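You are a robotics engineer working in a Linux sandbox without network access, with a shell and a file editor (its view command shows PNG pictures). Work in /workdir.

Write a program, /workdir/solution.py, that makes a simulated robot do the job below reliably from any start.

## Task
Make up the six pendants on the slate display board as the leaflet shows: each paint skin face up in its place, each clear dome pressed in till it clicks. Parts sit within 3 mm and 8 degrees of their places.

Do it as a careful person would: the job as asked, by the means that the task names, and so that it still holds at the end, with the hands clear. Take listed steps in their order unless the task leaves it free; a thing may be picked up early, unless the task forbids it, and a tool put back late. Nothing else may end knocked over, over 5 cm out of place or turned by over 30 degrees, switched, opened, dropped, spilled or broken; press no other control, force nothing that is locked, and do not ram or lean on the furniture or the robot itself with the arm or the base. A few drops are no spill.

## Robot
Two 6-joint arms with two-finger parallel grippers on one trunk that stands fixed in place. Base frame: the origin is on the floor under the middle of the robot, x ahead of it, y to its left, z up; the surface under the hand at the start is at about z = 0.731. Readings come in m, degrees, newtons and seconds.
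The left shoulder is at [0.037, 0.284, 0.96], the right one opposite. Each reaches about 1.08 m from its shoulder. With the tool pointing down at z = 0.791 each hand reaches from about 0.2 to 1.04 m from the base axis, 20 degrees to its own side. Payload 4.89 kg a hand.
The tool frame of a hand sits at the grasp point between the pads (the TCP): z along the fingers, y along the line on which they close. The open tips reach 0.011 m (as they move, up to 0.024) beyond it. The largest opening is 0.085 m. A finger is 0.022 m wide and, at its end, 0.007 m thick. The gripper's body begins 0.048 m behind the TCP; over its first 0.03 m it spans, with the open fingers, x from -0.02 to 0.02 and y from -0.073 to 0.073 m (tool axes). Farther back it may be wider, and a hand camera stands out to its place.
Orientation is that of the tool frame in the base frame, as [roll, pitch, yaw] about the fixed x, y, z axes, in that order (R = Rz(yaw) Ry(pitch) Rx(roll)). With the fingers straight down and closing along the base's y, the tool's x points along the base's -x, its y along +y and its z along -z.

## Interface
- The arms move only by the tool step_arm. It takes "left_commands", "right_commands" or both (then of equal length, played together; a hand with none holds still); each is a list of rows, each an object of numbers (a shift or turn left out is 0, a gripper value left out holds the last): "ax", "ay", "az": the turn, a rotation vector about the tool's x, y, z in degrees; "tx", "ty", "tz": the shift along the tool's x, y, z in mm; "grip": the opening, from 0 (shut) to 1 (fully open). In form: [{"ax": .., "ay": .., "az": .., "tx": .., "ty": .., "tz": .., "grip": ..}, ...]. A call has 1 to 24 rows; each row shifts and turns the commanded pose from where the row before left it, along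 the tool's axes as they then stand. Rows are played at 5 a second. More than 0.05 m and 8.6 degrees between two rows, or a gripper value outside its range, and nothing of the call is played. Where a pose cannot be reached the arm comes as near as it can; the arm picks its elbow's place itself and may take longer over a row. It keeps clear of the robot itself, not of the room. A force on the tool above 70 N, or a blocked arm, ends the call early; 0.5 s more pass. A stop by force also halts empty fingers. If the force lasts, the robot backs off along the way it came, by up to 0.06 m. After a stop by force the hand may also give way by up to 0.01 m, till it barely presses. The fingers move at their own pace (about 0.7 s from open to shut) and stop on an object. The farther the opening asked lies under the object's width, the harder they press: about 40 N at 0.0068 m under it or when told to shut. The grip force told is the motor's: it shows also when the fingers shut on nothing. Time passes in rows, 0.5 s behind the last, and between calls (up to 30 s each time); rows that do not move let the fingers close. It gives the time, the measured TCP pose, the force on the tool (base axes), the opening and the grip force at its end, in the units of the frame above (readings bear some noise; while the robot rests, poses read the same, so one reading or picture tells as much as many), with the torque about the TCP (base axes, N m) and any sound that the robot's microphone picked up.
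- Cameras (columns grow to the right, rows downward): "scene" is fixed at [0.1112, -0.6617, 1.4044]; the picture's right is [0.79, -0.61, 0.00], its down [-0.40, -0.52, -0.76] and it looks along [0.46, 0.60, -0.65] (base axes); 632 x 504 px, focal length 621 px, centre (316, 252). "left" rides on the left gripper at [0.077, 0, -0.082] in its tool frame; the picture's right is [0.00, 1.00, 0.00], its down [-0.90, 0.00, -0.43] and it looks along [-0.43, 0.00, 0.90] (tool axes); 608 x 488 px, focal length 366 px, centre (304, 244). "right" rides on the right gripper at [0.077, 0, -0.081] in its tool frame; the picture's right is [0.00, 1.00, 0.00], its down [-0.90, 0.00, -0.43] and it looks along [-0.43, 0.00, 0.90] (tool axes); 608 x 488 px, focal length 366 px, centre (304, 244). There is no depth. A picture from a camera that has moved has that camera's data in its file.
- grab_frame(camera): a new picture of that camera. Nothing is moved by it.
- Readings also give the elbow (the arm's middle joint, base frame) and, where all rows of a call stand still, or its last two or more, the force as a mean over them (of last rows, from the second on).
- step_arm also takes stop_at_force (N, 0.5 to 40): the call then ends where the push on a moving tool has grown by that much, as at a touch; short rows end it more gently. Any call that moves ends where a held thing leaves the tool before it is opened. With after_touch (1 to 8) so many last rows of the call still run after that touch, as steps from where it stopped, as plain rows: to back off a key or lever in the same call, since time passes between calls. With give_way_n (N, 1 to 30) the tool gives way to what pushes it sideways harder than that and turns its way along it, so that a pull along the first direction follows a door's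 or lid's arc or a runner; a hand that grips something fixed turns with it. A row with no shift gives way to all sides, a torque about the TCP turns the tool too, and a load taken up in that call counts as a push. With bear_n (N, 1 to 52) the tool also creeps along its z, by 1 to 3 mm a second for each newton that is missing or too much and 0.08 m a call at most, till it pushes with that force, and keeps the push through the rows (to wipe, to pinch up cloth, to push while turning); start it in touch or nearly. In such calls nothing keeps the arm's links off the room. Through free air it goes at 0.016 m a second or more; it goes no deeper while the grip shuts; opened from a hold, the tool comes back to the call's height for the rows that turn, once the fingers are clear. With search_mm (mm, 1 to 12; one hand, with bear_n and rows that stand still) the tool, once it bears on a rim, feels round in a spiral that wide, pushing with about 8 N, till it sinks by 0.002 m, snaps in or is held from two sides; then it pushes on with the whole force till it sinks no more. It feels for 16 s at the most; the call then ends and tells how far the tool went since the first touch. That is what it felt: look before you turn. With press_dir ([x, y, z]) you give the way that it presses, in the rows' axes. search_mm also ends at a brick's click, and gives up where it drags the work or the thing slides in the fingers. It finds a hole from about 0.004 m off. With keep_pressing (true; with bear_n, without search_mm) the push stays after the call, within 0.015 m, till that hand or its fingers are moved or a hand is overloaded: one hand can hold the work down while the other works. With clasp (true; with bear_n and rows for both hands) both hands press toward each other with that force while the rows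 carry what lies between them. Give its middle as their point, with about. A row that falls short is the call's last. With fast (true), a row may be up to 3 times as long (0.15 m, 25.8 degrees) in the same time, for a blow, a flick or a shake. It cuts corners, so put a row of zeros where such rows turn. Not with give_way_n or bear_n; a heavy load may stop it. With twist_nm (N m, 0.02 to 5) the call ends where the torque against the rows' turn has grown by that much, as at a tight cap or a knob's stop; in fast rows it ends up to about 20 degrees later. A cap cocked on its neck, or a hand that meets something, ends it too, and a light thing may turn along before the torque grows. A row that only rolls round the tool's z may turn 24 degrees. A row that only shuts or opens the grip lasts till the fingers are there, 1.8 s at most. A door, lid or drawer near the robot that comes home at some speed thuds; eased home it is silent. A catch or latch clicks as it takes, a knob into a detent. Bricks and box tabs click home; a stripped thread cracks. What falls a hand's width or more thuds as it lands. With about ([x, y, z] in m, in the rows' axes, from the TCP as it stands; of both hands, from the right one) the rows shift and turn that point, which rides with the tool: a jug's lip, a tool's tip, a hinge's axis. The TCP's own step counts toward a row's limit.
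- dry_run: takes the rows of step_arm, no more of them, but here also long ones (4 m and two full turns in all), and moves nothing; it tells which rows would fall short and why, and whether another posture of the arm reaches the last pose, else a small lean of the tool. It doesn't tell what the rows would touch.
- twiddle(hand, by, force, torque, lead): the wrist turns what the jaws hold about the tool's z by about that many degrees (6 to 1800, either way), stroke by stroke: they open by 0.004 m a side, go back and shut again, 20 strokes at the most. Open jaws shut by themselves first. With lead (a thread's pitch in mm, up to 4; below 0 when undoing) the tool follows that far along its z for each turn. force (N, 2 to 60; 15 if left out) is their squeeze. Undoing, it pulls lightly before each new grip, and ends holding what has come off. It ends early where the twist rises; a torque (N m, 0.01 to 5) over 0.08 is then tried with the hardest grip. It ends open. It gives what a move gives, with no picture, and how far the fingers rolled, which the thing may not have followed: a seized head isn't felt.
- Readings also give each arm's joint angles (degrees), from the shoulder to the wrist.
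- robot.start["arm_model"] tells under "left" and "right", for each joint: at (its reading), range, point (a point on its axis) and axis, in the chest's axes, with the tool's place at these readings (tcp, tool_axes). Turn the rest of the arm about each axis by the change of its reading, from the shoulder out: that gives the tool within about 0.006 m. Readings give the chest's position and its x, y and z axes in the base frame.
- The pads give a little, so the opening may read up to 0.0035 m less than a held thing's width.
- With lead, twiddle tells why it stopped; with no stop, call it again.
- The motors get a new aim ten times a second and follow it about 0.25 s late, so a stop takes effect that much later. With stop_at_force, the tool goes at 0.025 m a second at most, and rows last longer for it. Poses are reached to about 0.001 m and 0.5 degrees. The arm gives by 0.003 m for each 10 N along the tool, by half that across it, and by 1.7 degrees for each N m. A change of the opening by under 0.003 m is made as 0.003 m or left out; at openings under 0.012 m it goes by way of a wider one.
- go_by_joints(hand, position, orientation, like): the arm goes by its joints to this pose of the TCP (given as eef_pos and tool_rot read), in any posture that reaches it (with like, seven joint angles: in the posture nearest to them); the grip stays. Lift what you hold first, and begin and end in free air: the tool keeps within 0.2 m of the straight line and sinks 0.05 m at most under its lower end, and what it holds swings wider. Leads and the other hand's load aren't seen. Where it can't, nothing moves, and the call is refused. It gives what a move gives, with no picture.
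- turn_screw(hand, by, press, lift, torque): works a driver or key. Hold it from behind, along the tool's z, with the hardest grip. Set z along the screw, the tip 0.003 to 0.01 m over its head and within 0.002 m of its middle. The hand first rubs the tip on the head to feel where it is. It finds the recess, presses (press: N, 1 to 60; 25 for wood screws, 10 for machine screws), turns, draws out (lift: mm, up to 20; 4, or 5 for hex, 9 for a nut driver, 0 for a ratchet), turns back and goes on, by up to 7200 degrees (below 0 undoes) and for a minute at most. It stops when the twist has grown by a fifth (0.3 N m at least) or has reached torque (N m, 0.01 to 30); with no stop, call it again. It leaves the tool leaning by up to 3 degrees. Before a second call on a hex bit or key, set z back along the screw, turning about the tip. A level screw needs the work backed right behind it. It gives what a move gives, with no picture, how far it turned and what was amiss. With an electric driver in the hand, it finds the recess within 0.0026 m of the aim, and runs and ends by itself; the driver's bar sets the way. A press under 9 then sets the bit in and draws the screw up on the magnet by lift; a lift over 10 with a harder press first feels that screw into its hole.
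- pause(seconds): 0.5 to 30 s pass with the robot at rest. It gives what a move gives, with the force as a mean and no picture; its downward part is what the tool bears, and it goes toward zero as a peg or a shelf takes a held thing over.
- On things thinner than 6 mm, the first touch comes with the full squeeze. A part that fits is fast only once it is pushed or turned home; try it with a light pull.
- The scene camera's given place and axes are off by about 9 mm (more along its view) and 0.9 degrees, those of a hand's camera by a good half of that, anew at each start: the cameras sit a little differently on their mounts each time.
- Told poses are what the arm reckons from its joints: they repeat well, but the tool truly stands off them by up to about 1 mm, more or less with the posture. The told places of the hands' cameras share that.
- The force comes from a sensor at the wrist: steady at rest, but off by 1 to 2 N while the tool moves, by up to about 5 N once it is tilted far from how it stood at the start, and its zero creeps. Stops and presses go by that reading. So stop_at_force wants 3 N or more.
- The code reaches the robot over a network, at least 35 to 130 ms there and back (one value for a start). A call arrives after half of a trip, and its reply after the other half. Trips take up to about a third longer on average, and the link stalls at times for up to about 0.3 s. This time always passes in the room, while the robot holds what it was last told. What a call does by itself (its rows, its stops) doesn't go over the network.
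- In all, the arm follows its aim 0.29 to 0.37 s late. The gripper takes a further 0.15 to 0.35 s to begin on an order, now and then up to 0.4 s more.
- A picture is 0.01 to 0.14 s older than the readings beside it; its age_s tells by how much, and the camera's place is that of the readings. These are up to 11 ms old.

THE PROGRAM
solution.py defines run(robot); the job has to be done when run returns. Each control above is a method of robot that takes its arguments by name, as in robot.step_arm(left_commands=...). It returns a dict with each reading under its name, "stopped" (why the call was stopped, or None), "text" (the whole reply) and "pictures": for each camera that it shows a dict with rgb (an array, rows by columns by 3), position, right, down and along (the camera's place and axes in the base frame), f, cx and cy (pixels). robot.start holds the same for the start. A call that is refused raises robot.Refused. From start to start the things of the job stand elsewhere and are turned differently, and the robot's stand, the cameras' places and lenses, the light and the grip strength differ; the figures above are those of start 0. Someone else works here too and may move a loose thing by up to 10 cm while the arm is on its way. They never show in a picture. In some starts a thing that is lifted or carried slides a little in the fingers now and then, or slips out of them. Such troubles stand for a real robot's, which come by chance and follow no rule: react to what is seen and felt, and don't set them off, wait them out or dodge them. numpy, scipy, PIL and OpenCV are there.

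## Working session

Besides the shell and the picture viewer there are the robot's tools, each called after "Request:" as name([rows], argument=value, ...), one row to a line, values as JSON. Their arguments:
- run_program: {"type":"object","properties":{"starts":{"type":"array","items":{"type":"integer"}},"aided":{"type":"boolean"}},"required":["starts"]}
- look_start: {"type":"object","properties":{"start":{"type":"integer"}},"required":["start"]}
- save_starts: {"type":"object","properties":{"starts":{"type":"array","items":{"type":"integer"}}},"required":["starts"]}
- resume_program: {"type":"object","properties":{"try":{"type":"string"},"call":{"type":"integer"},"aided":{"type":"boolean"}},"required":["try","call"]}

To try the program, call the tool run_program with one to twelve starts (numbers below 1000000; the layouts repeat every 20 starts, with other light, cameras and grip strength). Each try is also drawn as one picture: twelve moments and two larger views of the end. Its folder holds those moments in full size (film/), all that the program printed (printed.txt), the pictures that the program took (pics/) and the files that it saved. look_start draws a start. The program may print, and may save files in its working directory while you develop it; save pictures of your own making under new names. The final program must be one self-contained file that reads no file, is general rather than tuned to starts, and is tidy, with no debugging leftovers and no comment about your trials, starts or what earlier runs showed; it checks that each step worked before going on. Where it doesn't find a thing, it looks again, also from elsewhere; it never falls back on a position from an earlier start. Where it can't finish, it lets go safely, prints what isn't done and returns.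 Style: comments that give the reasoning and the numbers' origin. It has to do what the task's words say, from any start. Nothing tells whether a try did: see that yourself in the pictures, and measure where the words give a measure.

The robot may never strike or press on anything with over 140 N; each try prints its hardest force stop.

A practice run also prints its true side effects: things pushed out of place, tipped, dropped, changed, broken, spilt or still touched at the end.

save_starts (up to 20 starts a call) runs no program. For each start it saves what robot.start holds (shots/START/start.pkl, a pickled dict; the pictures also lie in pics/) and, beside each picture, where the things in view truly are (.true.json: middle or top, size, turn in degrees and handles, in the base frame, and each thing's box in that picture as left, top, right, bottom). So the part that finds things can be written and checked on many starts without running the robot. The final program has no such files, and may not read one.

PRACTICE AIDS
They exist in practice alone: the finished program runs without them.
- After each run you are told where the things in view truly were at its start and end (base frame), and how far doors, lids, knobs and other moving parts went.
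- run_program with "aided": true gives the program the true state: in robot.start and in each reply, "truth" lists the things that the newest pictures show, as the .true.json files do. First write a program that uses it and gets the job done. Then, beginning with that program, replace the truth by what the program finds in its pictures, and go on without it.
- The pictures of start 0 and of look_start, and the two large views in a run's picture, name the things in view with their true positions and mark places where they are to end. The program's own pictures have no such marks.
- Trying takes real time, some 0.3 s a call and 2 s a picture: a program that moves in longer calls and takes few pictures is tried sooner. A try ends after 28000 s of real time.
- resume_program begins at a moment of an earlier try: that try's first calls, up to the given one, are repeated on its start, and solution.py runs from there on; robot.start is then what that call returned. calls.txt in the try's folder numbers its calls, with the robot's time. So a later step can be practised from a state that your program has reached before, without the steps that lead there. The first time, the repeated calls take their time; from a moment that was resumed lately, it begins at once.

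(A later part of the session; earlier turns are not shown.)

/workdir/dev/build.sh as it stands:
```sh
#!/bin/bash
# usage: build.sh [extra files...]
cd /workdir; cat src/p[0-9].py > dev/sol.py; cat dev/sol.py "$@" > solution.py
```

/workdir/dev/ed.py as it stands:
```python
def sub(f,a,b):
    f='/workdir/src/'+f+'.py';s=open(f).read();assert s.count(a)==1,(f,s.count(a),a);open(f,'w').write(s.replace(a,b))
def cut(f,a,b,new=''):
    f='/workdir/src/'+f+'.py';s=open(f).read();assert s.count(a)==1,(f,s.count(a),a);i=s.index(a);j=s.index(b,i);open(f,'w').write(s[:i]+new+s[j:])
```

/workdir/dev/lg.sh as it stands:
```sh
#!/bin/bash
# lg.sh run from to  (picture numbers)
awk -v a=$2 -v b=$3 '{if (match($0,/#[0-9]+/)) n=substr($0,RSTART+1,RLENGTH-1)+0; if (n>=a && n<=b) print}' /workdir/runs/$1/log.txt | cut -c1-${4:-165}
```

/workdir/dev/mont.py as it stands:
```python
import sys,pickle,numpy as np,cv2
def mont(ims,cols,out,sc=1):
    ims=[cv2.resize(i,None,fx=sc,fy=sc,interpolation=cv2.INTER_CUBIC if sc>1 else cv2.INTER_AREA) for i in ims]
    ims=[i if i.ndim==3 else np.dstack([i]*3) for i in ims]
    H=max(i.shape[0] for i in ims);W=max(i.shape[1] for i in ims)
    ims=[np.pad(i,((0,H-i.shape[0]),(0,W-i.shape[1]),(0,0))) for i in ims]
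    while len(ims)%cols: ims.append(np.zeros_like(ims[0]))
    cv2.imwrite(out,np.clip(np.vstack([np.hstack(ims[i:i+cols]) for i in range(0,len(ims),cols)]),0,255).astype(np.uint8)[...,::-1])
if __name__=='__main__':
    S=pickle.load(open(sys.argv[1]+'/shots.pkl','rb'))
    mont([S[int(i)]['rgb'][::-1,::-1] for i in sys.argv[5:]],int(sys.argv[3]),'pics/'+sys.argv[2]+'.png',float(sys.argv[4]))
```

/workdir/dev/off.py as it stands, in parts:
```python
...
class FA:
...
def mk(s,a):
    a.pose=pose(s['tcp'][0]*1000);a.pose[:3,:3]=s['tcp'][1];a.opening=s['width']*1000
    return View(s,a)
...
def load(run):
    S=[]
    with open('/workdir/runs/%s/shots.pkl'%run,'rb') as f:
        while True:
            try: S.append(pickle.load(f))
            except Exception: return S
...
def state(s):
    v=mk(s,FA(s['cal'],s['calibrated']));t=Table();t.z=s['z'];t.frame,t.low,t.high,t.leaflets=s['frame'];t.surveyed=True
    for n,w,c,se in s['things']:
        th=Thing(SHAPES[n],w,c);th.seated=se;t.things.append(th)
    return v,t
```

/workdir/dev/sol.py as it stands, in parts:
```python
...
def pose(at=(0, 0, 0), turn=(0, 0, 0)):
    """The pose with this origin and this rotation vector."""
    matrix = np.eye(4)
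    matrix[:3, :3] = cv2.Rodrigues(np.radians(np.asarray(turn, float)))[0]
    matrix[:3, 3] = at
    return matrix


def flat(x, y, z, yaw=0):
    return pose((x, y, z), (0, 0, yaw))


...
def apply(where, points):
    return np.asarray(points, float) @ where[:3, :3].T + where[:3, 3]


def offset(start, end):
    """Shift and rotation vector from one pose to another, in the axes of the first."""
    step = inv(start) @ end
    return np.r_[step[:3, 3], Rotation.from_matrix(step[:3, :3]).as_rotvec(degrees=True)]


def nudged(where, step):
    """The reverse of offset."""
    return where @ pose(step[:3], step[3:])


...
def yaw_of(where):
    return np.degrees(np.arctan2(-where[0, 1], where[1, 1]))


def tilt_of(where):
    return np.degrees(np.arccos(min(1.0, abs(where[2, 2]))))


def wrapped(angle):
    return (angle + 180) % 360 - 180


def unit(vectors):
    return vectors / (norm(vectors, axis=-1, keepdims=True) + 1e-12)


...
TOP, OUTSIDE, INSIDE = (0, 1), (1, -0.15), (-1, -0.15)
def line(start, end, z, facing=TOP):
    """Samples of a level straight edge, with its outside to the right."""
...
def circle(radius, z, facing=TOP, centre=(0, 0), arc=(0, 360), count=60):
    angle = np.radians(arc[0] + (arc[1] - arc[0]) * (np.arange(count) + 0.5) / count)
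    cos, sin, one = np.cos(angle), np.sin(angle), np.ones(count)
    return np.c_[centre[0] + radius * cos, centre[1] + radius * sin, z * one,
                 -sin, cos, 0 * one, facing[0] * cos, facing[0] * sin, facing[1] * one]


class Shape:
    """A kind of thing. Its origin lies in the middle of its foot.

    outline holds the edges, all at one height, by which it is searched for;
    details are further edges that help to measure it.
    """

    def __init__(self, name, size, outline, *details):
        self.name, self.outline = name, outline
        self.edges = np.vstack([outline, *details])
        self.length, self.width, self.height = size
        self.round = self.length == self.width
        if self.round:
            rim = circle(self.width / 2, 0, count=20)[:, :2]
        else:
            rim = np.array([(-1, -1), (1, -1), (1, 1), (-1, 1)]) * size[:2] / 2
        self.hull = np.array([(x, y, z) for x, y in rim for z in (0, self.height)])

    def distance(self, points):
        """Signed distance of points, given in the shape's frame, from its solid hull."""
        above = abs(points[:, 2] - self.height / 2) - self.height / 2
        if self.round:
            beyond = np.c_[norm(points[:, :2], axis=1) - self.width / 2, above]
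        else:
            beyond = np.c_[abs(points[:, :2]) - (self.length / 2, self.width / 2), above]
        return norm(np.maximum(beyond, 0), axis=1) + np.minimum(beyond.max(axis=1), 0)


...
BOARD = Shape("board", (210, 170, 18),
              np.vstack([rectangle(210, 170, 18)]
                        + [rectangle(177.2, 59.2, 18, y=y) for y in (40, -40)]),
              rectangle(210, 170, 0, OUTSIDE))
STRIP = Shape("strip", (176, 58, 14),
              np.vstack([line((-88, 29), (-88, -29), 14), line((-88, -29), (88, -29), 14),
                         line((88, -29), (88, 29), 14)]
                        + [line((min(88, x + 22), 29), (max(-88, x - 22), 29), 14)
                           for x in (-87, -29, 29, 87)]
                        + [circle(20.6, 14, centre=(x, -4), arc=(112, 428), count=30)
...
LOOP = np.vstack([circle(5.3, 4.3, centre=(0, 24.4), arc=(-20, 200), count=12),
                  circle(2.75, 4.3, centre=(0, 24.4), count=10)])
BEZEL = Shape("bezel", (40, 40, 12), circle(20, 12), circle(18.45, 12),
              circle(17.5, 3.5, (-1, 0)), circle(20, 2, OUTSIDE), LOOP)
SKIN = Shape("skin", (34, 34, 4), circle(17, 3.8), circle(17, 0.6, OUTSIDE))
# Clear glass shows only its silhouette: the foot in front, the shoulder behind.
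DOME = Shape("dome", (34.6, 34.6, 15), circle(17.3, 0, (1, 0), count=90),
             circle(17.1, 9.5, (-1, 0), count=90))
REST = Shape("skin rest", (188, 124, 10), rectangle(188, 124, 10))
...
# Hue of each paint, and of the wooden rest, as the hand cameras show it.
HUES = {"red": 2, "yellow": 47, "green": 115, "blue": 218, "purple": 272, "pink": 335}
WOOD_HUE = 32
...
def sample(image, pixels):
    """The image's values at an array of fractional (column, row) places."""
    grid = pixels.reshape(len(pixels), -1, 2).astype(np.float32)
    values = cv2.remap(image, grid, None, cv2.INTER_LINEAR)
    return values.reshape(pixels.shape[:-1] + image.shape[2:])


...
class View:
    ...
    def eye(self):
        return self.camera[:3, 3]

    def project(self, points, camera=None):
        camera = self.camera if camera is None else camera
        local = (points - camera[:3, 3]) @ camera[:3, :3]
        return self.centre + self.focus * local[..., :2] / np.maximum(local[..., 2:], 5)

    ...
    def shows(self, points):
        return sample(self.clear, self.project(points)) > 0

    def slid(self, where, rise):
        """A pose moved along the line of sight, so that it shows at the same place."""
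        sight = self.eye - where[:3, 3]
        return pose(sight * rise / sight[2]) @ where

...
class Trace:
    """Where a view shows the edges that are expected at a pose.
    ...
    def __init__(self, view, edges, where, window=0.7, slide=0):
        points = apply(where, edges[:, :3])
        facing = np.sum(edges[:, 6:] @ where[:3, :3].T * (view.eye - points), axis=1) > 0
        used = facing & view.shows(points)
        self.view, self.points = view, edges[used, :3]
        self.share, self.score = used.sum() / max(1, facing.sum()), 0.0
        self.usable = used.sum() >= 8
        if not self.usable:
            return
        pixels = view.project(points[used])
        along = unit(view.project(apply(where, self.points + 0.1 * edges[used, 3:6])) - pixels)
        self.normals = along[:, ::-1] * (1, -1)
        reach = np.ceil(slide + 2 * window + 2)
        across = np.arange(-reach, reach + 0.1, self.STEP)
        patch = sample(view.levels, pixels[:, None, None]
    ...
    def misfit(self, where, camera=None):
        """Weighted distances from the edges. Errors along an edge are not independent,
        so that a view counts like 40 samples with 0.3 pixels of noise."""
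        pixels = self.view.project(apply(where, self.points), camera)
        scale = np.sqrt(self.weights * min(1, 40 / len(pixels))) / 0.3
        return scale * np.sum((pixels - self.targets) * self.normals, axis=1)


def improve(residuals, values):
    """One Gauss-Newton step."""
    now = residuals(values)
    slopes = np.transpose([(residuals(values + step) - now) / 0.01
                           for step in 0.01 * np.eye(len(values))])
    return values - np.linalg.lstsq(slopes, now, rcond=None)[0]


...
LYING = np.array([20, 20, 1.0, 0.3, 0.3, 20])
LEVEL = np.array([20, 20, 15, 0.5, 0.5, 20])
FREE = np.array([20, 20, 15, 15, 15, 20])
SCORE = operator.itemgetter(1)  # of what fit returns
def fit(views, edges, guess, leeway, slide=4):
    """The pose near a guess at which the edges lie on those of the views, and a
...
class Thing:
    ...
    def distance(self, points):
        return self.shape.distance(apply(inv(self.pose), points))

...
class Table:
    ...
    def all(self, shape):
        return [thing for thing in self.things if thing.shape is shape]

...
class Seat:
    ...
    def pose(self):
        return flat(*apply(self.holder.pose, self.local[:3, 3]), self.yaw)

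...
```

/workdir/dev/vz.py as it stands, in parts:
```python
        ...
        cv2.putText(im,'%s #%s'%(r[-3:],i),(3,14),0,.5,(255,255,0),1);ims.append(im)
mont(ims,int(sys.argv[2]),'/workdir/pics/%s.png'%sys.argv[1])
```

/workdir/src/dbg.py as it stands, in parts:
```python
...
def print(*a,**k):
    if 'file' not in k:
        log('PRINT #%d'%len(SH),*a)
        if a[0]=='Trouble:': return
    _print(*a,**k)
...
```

View /workdir/pics/a.png

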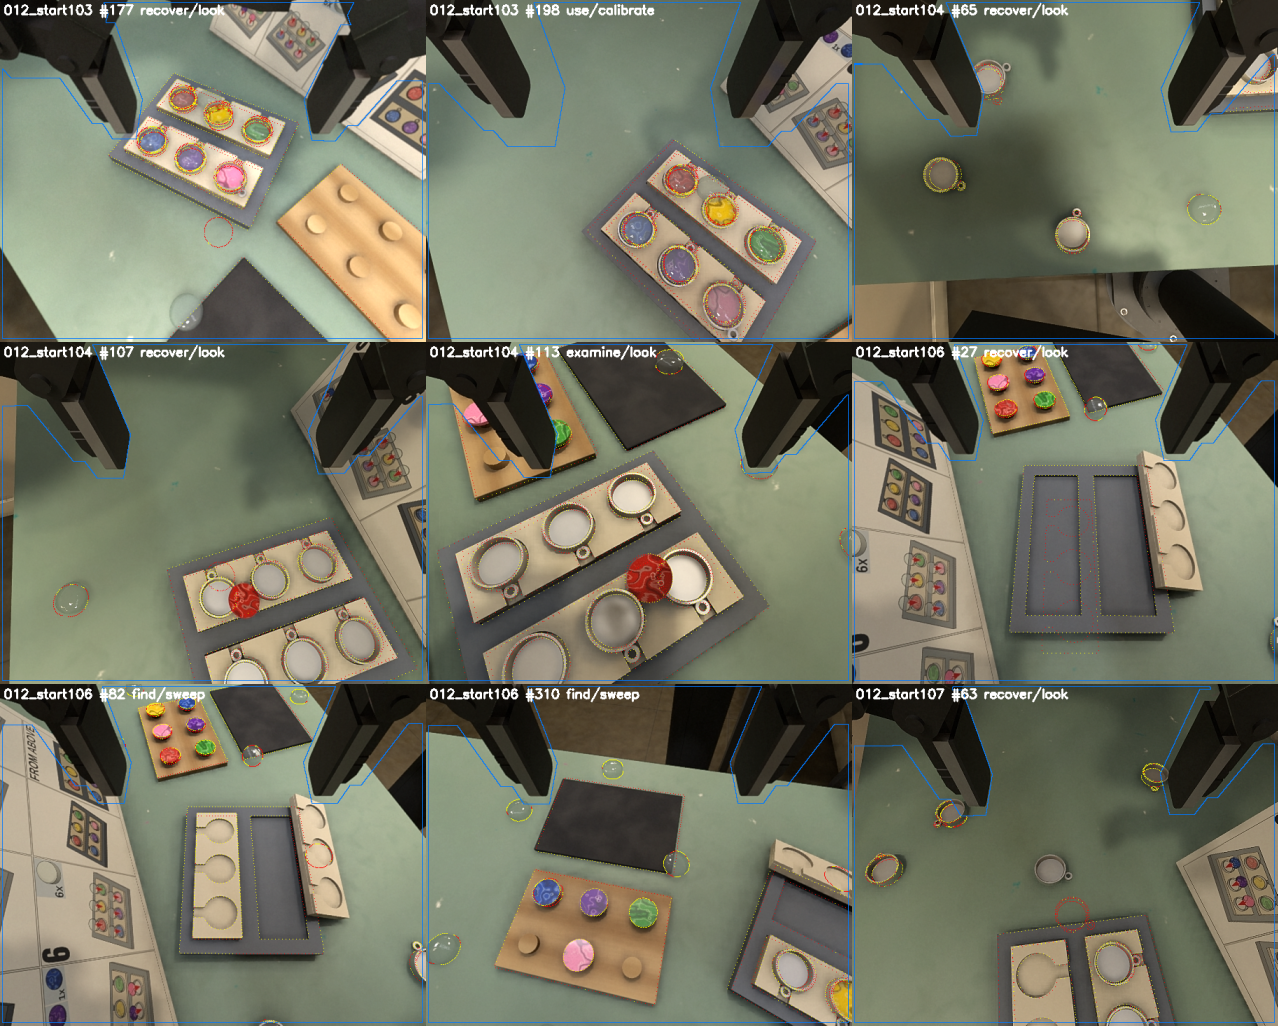

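```bash
cd /workdir/dev; ./lg.sh 012_start103 139 148 | grep -v "neither\|try [3-9]"; cat > vt.py <<'E'
from off import *
# crops round a world point from the nearest views: vt.py out run x,y,z from to [n]
S=load(sys.argv[2]);p=np.array(eval(sys.argv[3]),float);c=[]
for i in range(int(sys.argv[4]),min(len(S),int(sys.argv[5])+1)):
    v,t=state(S[i])
    if v.shows(p+circle(20,0)[:,:3]).all(): c.append((norm(v.eye-p),i,v))
ims=[]
for d,i,v in sorted(c,key=lambda x:x[0])[:int(sys.argv[6]) if len(sys.argv)>6 else 4]:
    u=v.project(p);h=int(50*366/d)
    im=cv2.resize(cv2.getRectSubPix(v.rgb,(2*h,2*h),tuple(u)),(320,320),interpolation=cv2.INTER_CUBIC)[::-1,::-1].copy()
    cv2.putText(im,'#%d %d'%(i,d),(3,14),0,.5,(255,255,0),1);ims.append(im)
mont(ims,4,'/workdir/pics/%s.png'%sys.argv[1])
E
python vt.py a 012_start103 654,126,765 144 237 8
```

```text
 790.4 hold #139 w34.4 at [ 3.86  0.92 31.85] d [ 4.24  0.14 -4.22] rot [ 2.88 -7.58  0.09] sc 0.35 0.74
 796.7 hold #140 w34.4 at [10.52  0.89 31.69] d [ 6.66 -0.03 -0.16] rot [ 0.7  11.42  0.14] sc 0.41 0.67
 798.8 lower touch True tips 41.9 foot 33.1
 806.9 hold #141 w34.4 at [16.15  1.37 35.34] d [5.64 0.48 3.65] rot [ 0.74 16.73 -0.39] sc 0.22 0.57
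 811.5 hold #142 w34.4 at [21.51 -0.56 44.2 ] d [ 5.36 -1.93  8.86] rot [-0.18 16.31 -0.04] sc 0.25 0.52
 813.9 hold #143 w34.4 at [31.63 -0.42 41.77] d [10.12  0.14 -2.43] rot [ 0.72 18.44 -0.94] sc 0.24 0.55
 816.5 lower touch False tips 58.5 foot 22.9
 828.1 lower touch False tips 42.6
 829.5 press False
 838.4 lower touch True tips 45.6
 843.8 PRINT #144 Trouble: the arm fell short of its goal
 845.0 find === dome of the yellow pendant try 2 #144 (638.2 95.8 747.9 y10.9 t18.5)
 845.0 find === dome of the yellow pendant try 10 #144 (638.2 95.8 747.9 y10.9 t18.5)
 845.0 find === dome of the green pendant try 1 #144 (329.9 -86.1 724.3 y0.1 t0.1)
 879.7 examine #144 (330.0 -85.9 722.3 y0.3 t0.2) 
 879.7 pick left cost 0.3 open 49 tool (329.9 -86.0 750.3 y0.3 t0.2) -> (650.2 45.7 783.1 y7.9 t0.0)
 882.2 measure #145 (328.4 -85.7 729.5 y1.4 t0.2) 0.50 
 888.3 lower touch False tips 11.5
 890.5 read None stopped in row 3 (left hand): the held thing left the tool; the commanded pose is now the measured one F[-0.4, 0.0, 0.0]
 890.5 PRINT #147 Trouble: the fingers did not close on the part
 896.1 find === dome of the green pendant try 2 #148 (437.4 -226.6 727.9 y0.6 t16.0)
 902.4 examine #148 (434.8 -227.2 730.4 y0.2 t9.7) 
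 902.4 pick left cost 2.3 open 49 tool (435.4 -231.9 758.0 y90.4 t9.7) -> (482.1 30.1 753.0 y90.0 t0.0)
```

View /workdir/pics/a.png

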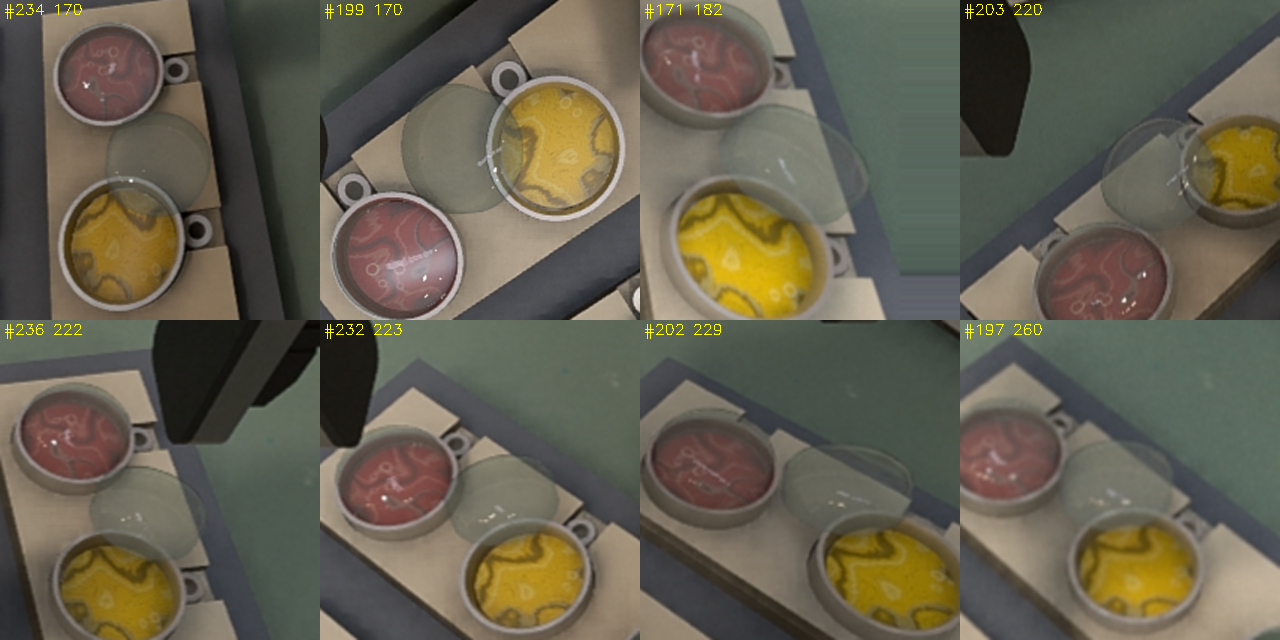

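```bash
cd /workdir/dev; cat > t22.py <<'E'
from off import *
import glob
for d in sorted(glob.glob('/workdir/runs/%s*'%sys.argv[1])):
    r=d.split('/')[-1];S=load(r);by=None;last={};out=[];mv=[]
    for i,s in enumerate(S):
        tcp=s['tcp'][0]*1000
        for t in s['truth']:
            if 'centre' not in t: continue
            if 'board' in t['name']: by=t['yaw']
            k=t.get('id') or t['name'];c=np.array(t['centre'])*1000
            if 'skin disc' in t['name'] and norm(c[:2]-tcp[:2])<50:
                e=(t['yaw']-by+90)%180-90
                if s['held'] and norm(c[:2]-tcp[:2])<6: last['h']=(t['name'],e)
                if 'sits' in s['why'] and last.get('h',[0])[0]==t['name']: out.append((int(last.pop('h')[1]),int(e)))
    print(r,out)
print(S[20]['truth'][2])
E
python t22.py 012; ./lg.sh 012_start101 360 366 250
```

```text
012_start100 [(0, 2), (1, 3), (1, 1), (0, 1), (0, 0), (0, 0)]
012_start101 [(0, 7), (0, -1), (0, 6), (0, 2), (0, 1)]
012_start102 []
012_start103 [(-3, -4), (0, 1), (-1, -4), (0, 0), (0, -1), (0, -3)]
012_start104 [(-1, 2), (0, 1), (0, 0), (0, 1)]
012_start105 [(0, -1), (0, 0), (2, 4), (1, 3), (1, 3)]
012_start106 [(0, -2), (0, 0)]
012_start107 [(-38, -36), (0, 1), (0, 3), (0, 2)]
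{'name': 'display strip', 'centre': [0.418, 0.533, 0.732], 'size': [0.176, 0.058, 0.014], 'yaw': -83.0, 'tilt': 0, 'foot_top_z': [0.725, 0.739]}
2032.1 hold #360 w34.6 at [-4.26  5.61 20.7 ] d [-0.45  0.66 -1.26] rot [0.05 0.09 0.03] sc 0.93 0.93
2034.2 hold #361 w34.6 at [-4.6   5.96 19.23] d [-0.34  0.35 -1.47] rot [0.04 0.1  0.02] sc 0.97 0.97
2040.3 hold #362 w34.6 at [-2.69  5.14 17.56] d [ 1.92 -0.82 -1.67] rot [5.32 7.54 4.33] sc 0.70 0.96
2041.7 lower touch True tips 41.4 foot 42.8
2049.9 hold #363 w34.6 at [-0.59  4.51 18.29] d [ 2.1  -0.63  0.74] rot [0.17 1.02 0.39] sc 0.41 0.96
2058.0 hold #364 w34.9 at [ 0.21  3.82 18.3 ] d [ 0.8  -0.69  0.01] rot [ 0.   -0.06  0.  ] sc 0.96 0.96
2062.9 read None stopped in row 6 (right hand): the force on the tool passed its limit at 70 N (the readings are from after the stop); the commanded pose is now the measured one F[-4.4, -4.0, 8.1]
2062.9 PRINT #365 Trouble: stopped in row 6 (right hand): the force on the tool passed its limit at 70 N (the readings are from after the stop); the commanded pose is now the measured one
2067.3 lower touch True tips 39.3 foot 43.2
```

```bash
cd /workdir/dev; cat >> off.py <<'E'
KEY={'strip':'display strip','bezel':'bezel','skin':'skin disc','dome':'dome','board':'display board'}
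def trues(s,name):
    o=[]
    for t in s['truth'] or []:
        if 'centre' in t and KEY[name] in t['name']:
            c=np.array(t['centre'])*1000.
            if name=='bezel': c=c-apply(flat(0,0,0,t['yaw']),(0,4.8,0))
            o.append(dict(t,c=c,pose=flat(c[0],c[1],t['foot_top_z'][0]*1000,t['yaw'])))
    return o
def runs(*pre):
    import glob
    return [d.split('/')[-1] for p in pre for d in sorted(glob.glob('/workdir/runs/%s*'%p))]
E
cat > t23.py <<'E'
from off import *
for r in runs(*sys.argv[1:]):
    S=load(r);seq=[];known={}
    def flush():
        if len(seq)>0:
            a=np.array([x[2] for x in seq])
            if (np.ptp(a,axis=0)>[1.8,1.8,1.8,3]).any() or abs(a[:,0]).max()>2.5 and seq[0][1]!='strip' or a[:,3].max()>4: print(r,seq[0][1],' '.join('#%d%s'%(x[0],np.round(x[2]).astype(int).tolist()) for x in seq[:5]))
        seq.clear()
    for i,s in enumerate(S):
        if not s['held']: flush();continue
        w=pose(s['tcp'][0]*1000);w[:3,:3]=s['tcp'][1]
        for t in trues(s,s['held'][0]):
            l=apply(inv(w),t['c'])
            if abs(l[1])<4 and l[2]<36 and abs(l[0])<60: seq.append((i,s['held'][0],np.r_[l,abs(t['tilt']-tilt_of(w))]))
E
python t23.py 012 010
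```

```text
012_start100 bezel #62[0, 0, 21, 0] #63[0, 0, 21, 0] #64[0, 0, 21, 0] #64[59, 1, 30, 0]
012_start100 bezel #69[5, 0, 22, 8] #70[5, 0, 23, 8] #71[5, 0, 22, 8]
012_start100 bezel #90[-4, 0, 23, 8] #91[-4, 0, 23, 7] #92[-4, 0, 24, 7]
012_start100 dome #178[1, 0, 21, 0] #180[59, -1, 28, 2]
012_start101 bezel #54[-4, 0, 22, 8] #55[-4, 1, 22, 8] #56[-5, 0, 22, 7]
012_start101 bezel #61[-5, 0, 22, 8] #62[-5, 0, 22, 8] #63[-5, 0, 22, 8]
012_start101 bezel #68[-1, 0, 22, 1] #69[-1, -1, 25, 1] #70[-1, -1, 25, 1] #71[-1, 0, 25, 1] #72[-1, 0, 25, 0]
012_start101 dome #333[2, 1, 16, 0] #334[3, 1, 16, 1] #335[2, 0, 17, 0]
012_start104 bezel #78[-6, 0, 23, 16] #79[-6, 0, 23, 16] #80[-6, 0, 23, 16] #81[-7, 0, 23, 16] #82[-6, 0, 23, 16]
012_start104 bezel #87[-3, 0, 23, 0] #88[-2, 0, 22, 0] #89[-2, 0, 23, 1]
012_start105 bezel #79[0, 1, 24, 0] #80[0, 0, 24, 0] #81[57, 1, 33, 0] #81[0, 0, 24, 0] #82[57, 2, 32, 1]
012_start106 bezel #265[1, 1, 22, 1] #266[1, 0, 22, 0] #267[1, 0, 21, 0] #268[1, 0, 22, 1] #269[1, 0, 22, 1]
012_start106 dome #350[-4, 0, 22, 9] #351[-4, 0, 22, 7]
012_start107 strip #40[0, -1, 19, 0] #41[1, 0, 20, 0] #42[0, 0, 24, 0]
012_start107 bezel #74[-5, 0, 24, 8] #75[-5, 0, 24, 8] #76[-5, 0, 25, 8]
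010_start41 bezel #94[0, 0, 22, 0] #95[0, 1, 25, 3] #96[0, 1, 26, 2] #97[0, 1, 25, 1] #98[0, 1, 23, 0]
```

```bash
cd /workdir/dev; cat > t24.py <<'E'
from off import *
D=[]
for r in runs('012','010'):
    for i,s in enumerate(load(r)):
        if not s['calibrated'] or i%2: continue
        v,tb=state(s)
        def add(lab,w,rad,z):
            d=norm(w[:3,3]-v.eye)
            p=apply(w,np.vstack([circle(rad*k,z,count=30)[:,:3] for k in (.3,.6,.8,1)]))
            if d<450 and v.shows(p).all() and (v.eye[2]-w[2,3])/d>.7 and not s['held']: D.append((r,i,lab,d,sample(v.logs,v.project(p))))
        domes=trues(s,'dome');sk=trues(s,'skin')
        nd=sum(t[3] for t in s['things'] if t[0]=='dome')
        for t in sk:
            if nd==0: add(t['name'].split()[0],t['pose'],12,4)
        for t in trues(s,'bezel'):
            if t['pose'][2,3]<tb.z+8: add('bezel',t['pose'],11,3.5)
        for t in domes:
            if t['pose'][2,3]<tb.z+8: add('dome',t['pose'],12,5)
        if not any(t[3] for t in s['things']):
            for t in trues(s,'board'): add('board',t['pose'],12,18)
            for t in trues(s,'strip'): add('strip',t['pose'],12,10)
        for t in tb.all(REST): add('wood',t.pose@flat(31,0,0),10,10)
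pickle.dump(D,open('/tmp/col.pkl','wb'))
E
python t24.py; cat > t25.py <<'E'
from off import *
D=pickle.load(open('/tmp/col.pkl','rb'))
C=dict(red=(255,0,0),yellow=(255,255,0),green=(0,255,0),blue=(0,80,255),purple=(170,0,255),pink=(255,120,200),bezel=(255,255,255),dome=(0,200,160),board=(90,110,160),strip=(255,230,170),wood=(200,120,0))
im=np.zeros((700,900,3),np.uint8)
for r,i,lab,d,L in D:
    m=np.median(L-L[:,1:2],axis=0);cv2.circle(im,(int(400+m[0]*300),int(330-m[2]*200)),1,C[lab],-1)
cv2.line(im,(400,0),(400,700),(70,70,70));cv2.line(im,(0,330),(900,330),(70,70,70))
mont([im],1,'/workdir/pics/a.png')
for lab in C:
    a=np.array([cv2.cvtColor(np.maximum(np.exp(np.median(L,axis=0))-20,1)[None,None],cv2.COLOR_RGB2HSV)[0,0] for r,i,l,d,L in D if l==lab])
    if lab in('red','pink','bezel'): a[:,0]=wrapped(a[:,0])
    print(lab,len(a),'hue',np.percentile(a[:,0],[0,2,50,98,100]).round(),'sat',np.percentile(a[:,1],[0,2,50,98,100]))
E
python t25.py
```

```text
red 126 hue [-1.  1.  5. 10. 13.] sat [0.31 0.39 0.72 0.84 0.88]
yellow 67 hue [38. 39. 45. 48. 48.] sat [0.4  0.43 0.8  0.94 0.95]
green 116 hue [ 83.  89. 107. 121. 127.] sat [0.27 0.34 0.54 0.72 0.75]
blue 108 hue [219. 221. 225. 245. 251.] sat [0.09 0.15 0.56 0.71 0.78]
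purple 125 hue [259. 261. 277. 292. 316.] sat [0.21 0.25 0.53 0.69 0.76]
pink 161 hue [-23. -23. -13.  -6.   1.] sat [0.28 0.29 0.42 0.48 0.5 ]
bezel 219 hue [ 5. 25. 34. 49. 72.] sat [0.01 0.03 0.15 0.35 0.42]
dome 78 hue [ 36.  38.  88. 104. 106.] sat [0.07 0.1  0.16 0.21 0.21]
board 7 hue [ 10.  12.  37. 212. 214.] sat [0.02 0.02 0.06 0.09 0.09]
strip 24 hue [33. 34. 37. 42. 43.] sat [0.21 0.22 0.29 0.39 0.41]
wood 149 hue [29. 29. 32. 34. 35.] sat [0.23 0.45 0.52 0.6  0.62]
```

View /workdir/pics/a.png

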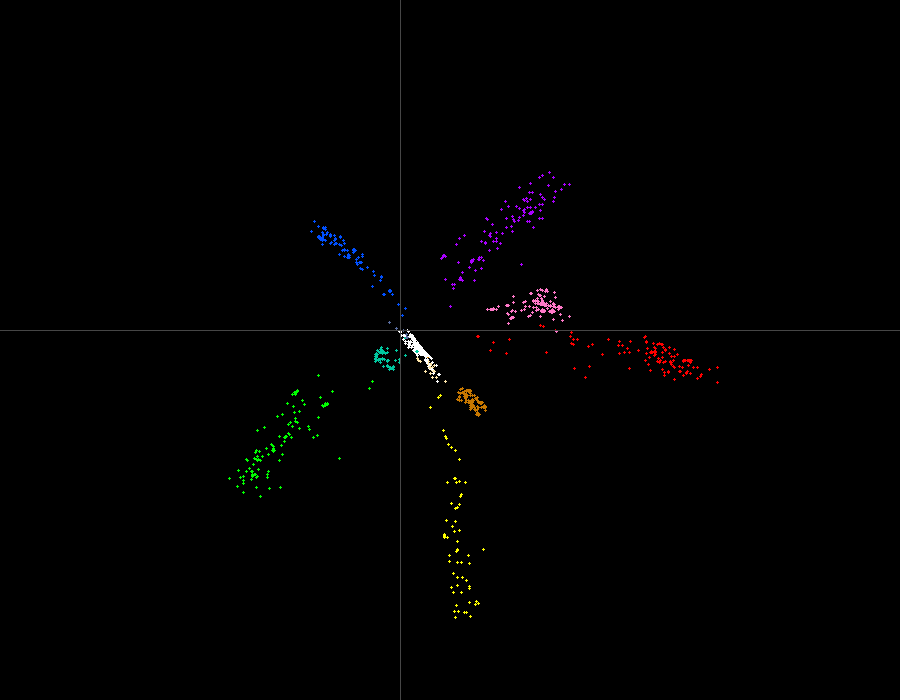

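```bash
cd /workdir/dev; cat > t26.py <<'E'
from off import *
S=load('012_start102')
for a in (8,16,24):
    arm=FA();v,tb=state(S[a]);th=min(tb.all(BOARD)+tb.all(STRIP),key=lambda t:norm(v.project(t.pose[:3,3])-(304,160)));shape=th.shape
    print(shape.name,th.pose[:3,3],yaw_of(th.pose),tilt_of(th.pose),[(t['pose'][:3,3],t['yaw']) for t in trues(S[a],shape.name)])
    values=np.zeros(12);traces=[];leeway=np.r_[LEVEL,5,5,5,.6,.6,.6]
    def residuals(v):
        where,error=nudged(th.pose,v[:6]),nudged(np.eye(4),v[6:])
        return np.concatenate([t.misfit(where,t.view.told@error) for t in traces]+[v/leeway])
    for s in S[a:a+7]:
        view=mk(s,arm);guess=nudged(th.pose,values[:6])
        where,score=max((fit([view],shape.edges,view.slid(guess,rise),FREE,18) for rise in (0,-6,6,-12,12)),key=SCORE)
        if score>.55:
            traces.append(Trace(view,shape.edges,where));values=improve(residuals,improve(residuals,values));arm.mount_error=nudged(np.eye(4),values[6:])
        print('%.2f'%score,offset(guess,where),values[6:],'%.2f'%(0.3*norm(residuals(values))/np.sqrt(40*max(1,len(traces)))))
E
python t26.py
```

```text
board [775.64 174.54 735.36] 103.09604014976793 0.3198477393833753 [(array([765., 171., 730.]), 103.0)]
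0.65 [-4.95 10.69 -0.19  0.26  0.09 -0.02] [ 0.54  0.33  0.13 -0.08  0.11  0.05] 0.21
0.48 [-2.37 -2.46 -6.44 -0.22  0.03 -0.01] [ 0.54  0.33  0.13 -0.08  0.11  0.05] 0.21
0.46 [ 5.03 -7.89 10.33  0.01 -0.15 -0.09] [ 0.54  0.33  0.13 -0.08  0.11  0.05] 0.21
0.50 [ -1.57 -10.18  -1.85   0.63  -1.43  -0.04] [ 0.54  0.33  0.13 -0.08  0.11  0.05] 0.21
0.87 [-7.88  1.55  1.28 -0.46 -0.13  0.02] [ 1.6  -2.43 -7.65 -0.19 -4.28  2.32] 0.60
0.37 [-0.24  7.45 -2.82  0.42  0.24  0.01] [ 1.6  -2.43 -7.65 -0.19 -4.28  2.32] 0.60
0.36 [  1.82   7.56 -13.66  -0.22   0.99   0.89] [ 1.6  -2.43 -7.65 -0.19 -4.28  2.32] 0.60
board [753.11 168.22 735.36] 103.04670918894094 0.0 [(array([765., 171., 730.]), 103.0)]
0.68 [ -9.39 -12.17  -0.24   0.73   0.18   0.01] [-0.02 -0.89 -0.41 -0.24  0.27  0.13] 0.25
0.49 [  5.45   8.04 -11.64  -0.22   0.02  -0.08] [-0.02 -0.89 -0.41 -0.24  0.27  0.13] 0.25
0.46 [ 9.16 -6.34 10.7   0.02 -0.4  -0.16] [-0.02 -0.89 -0.41 -0.24  0.27  0.13] 0.25
0.67 [  1.71 -10.47  -0.84   0.05  -0.31   0.01] [ 8.51  0.72  0.22  0.11  0.12 -0.06] 0.25
0.86 [-2.36  0.9   1.77 -0.39 -0.25  0.05] [13.65 -1.92 -0.67 -0.26 -1.29  0.82] 0.40
0.60 [-1.8   7.21 -2.7   0.59  0.59  0.25] [15.48 -7.52 -1.64 -0.56 -1.39  0.42] 1.37
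0.53 [ 2.76  1.42 -4.16  1.12  0.22  0.4 ] [15.48 -7.52 -1.64 -0.56 -1.39  0.42] 1.37
strip [592.88 174.39 735.95] 83.81578832878857 0.45444035080139095 [(array([604., 177., 730.]), 84.0), (array([803., 557., 730.]), -90.0)]
0.62 [ -5.95 -11.24   5.96   2.84   0.39  -0.01] [-0.07 -1.22  0.12 -0.9   0.56  0.27] 0.33
0.91 [ -3.43  -2.29 -12.93  -1.47   0.01  -0.25] [  0.35 -16.91   4.6   -0.04  -0.4   -1.22] 0.38
0.20 [-3.87 -6.02  0.76 -0.76 -0.19  0.39] [  0.35 -16.91   4.6   -0.04  -0.4   -1.22] 0.38
0.19 [-6.79 -6.53  4.34 -2.89  1.78 -0.83] [  0.35 -16.91   4.6   -0.04  -0.4   -1.22] 0.38
0.92 [-1.79 -4.43 -7.01 -1.08  0.81 -0.54] [  0.98 -10.01   1.79  -0.46  -0.3   -0.4 ] 0.55
0.41 [  5.89   6.21 -12.04   0.81   0.23  -0.09] [  0.98 -10.01   1.79  -0.46  -0.3   -0.4 ] 0.55
0.45 [ 4.18  6.97 -0.05 -0.3  -0.35  0.21] [  0.98 -10.01   1.79  -0.46  -0.3   -0.4 ] 0.55
```

```bash
cd /workdir/dev; python - <<'E'
from ed import *
cut('p1','class Shape:','    def distance(self','''def dome_silhouette(eye):
    """Clear glass shows only its silhouette, which depends on where it is seen from.
    The dome is a cylinder under a flattened cap."""
    sight = unit(eye - (0, 0, 6))
    across = unit(np.cross(sight, (1, 0.3, 0)))
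    normals = circle(1, 0)[:, :2] @ [across, np.cross(sight, across)]
    axes = np.where(normals[:, 2:] > 0, (DP[0], DP[0], DP[2]), (DP[3], DP[3], DP[5]))
    points = axes * unit(axes * normals) + np.outer(normals[:, 2] > 0, (0, 0, DP[1]-DP[4]))+(0,0,DP[4])
    return np.c_[points, np.cross(sight, normals), np.tile(sight, (len(points), 1))]
DP=[17.3,8,7,17.3,0,0]

class Shape:
    """A kind of thing. Its origin lies in the middle of its foot.

    outline holds the edges, all at one height, by which it is picked out in a wide view;
    details are further edges that help to measure it.
    """

    def __init__(self, name, size, outline, *details):
        self.name, self.outline = name, outline
        self.edges = np.vstack([outline, *details]) if details else outline
        self.length, self.width, self.height = size
        self.round = self.length == self.width
        self.middle = np.array([0, 0, self.height / 2])
        if self.round:
            rim = circle(self.width / 2, 0, count=20)[:, :2]
        else:
            rim = np.array([(-1, -1), (1, -1), (1, 1), (-1, 1)]) * size[:2] / 2
        self.hull = np.array([(x, y, z) for x, y in rim for z in (0, self.height)])

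''')
cut('p1','# Clear glass shows only its silhouette: the foot','REST = ','DOME = Shape("dome", (34.6, 34.6, 15), dome_silhouette)\n')
sub('p1','circle(20, 2, OUTSIDE), LOOP)','circle(20, 2, OUTSIDE))')
sub('p1','{"red": 2, "yellow": 47, "green": 115, "blue": 218, "purple": 272, "pink": 335}','{"red": 5, "yellow": 46, "green": 107, "blue": 225, "purple": 277, "pink": 347}')
sub('p1','class Shape:','''def facing_edges(edges, where, eye):
    """Those samples of a thing's edges that face an eye."""
    eye = apply(inv(where), eye)
    edges = edges(eye) if callable(edges) else edges
    return edges[np.sum(edges[:, 6:] * (eye - edges[:, :3]), axis=1) > 0]


class Shape:''')
cut('p2','        points = apply(where, edges[:, :3])\n        facing','        self.usable =','''        edges = facing_edges(edges, where, view.eye)
        points = apply(where, edges[:, :3])
        used = view.shows(points) if len(edges) else np.zeros(0, bool)
        self.view, self.points = view, edges[used, :3]
        self.share, self.score = used.sum() / max(1, len(edges)), 0.0
''')
E
./build.sh
cat > t27.py <<'E'
from off import *
import sol
# crops of level domes
D=[]
for r in runs('012'):
    if r.endswith('102'): continue
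    S=load(r);seen={}
    for i,s in enumerate(S):
        if not s['calibrated'] or s['held'] or (s['hand']=='right'): continue
        v,tb=state(s)
        for t in trues(s,'dome'):
            w=t['pose'];d=norm(v.eye-w[:3,3]);ang=np.degrees(np.arccos((v.eye[2]-w[2,3])/d))
            if t['tilt']<1 and w[2,3]<tb.z+8 and d<(230 if ang<35 else 300) and Trace(v,DOME.edges,w).share>.99:
                w[2,3]=tb.z+(6 if w[2,3]>tb.z+3 else 0);D.append((r,i,ang,d,w,s))
rs=np.random.RandomState(0);out=[]
for lo,hi in((0,20),(20,33),(33,45),(45,70)):
    x=[d for d in D if lo<=d[2]<hi];print(lo,len(x));out+=[x[k] for k in rs.permutation(len(x))[:20]]
pickle.dump(out,open('/tmp/domes.pkl','wb'))
ims=[]
for r,i,ang,d,w,s in sorted(out,key=lambda x:x[3]-4*x[2])[:8]:
    v,_=state(s);f,sc=fit([v],DOME.edges,w,LYING);u=v.project(apply(w,(0,0,7)));h=int(26*366/d)
    im=cv2.resize(cv2.getRectSubPix(v.rgb,(2*h,2*h),tuple(u)),(300,300),interpolation=cv2.INTER_CUBIC);im=np.clip((im-im.mean())*2.5+110,0,255).astype(np.uint8)
    for p in v.project(apply(f,facing_edges(DOME.edges,f,v.eye)[::2,:3])): cv2.circle(im,tuple(np.round((p-u)*150/h+149.5).astype(int)),1,(255,0,0),-1)
    ims.append(im[::-1,::-1])
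mont(ims,4,'/workdir/pics/a.png')
E
python t27.py
```

```text
0 5
20 8
33 5
45 0
```

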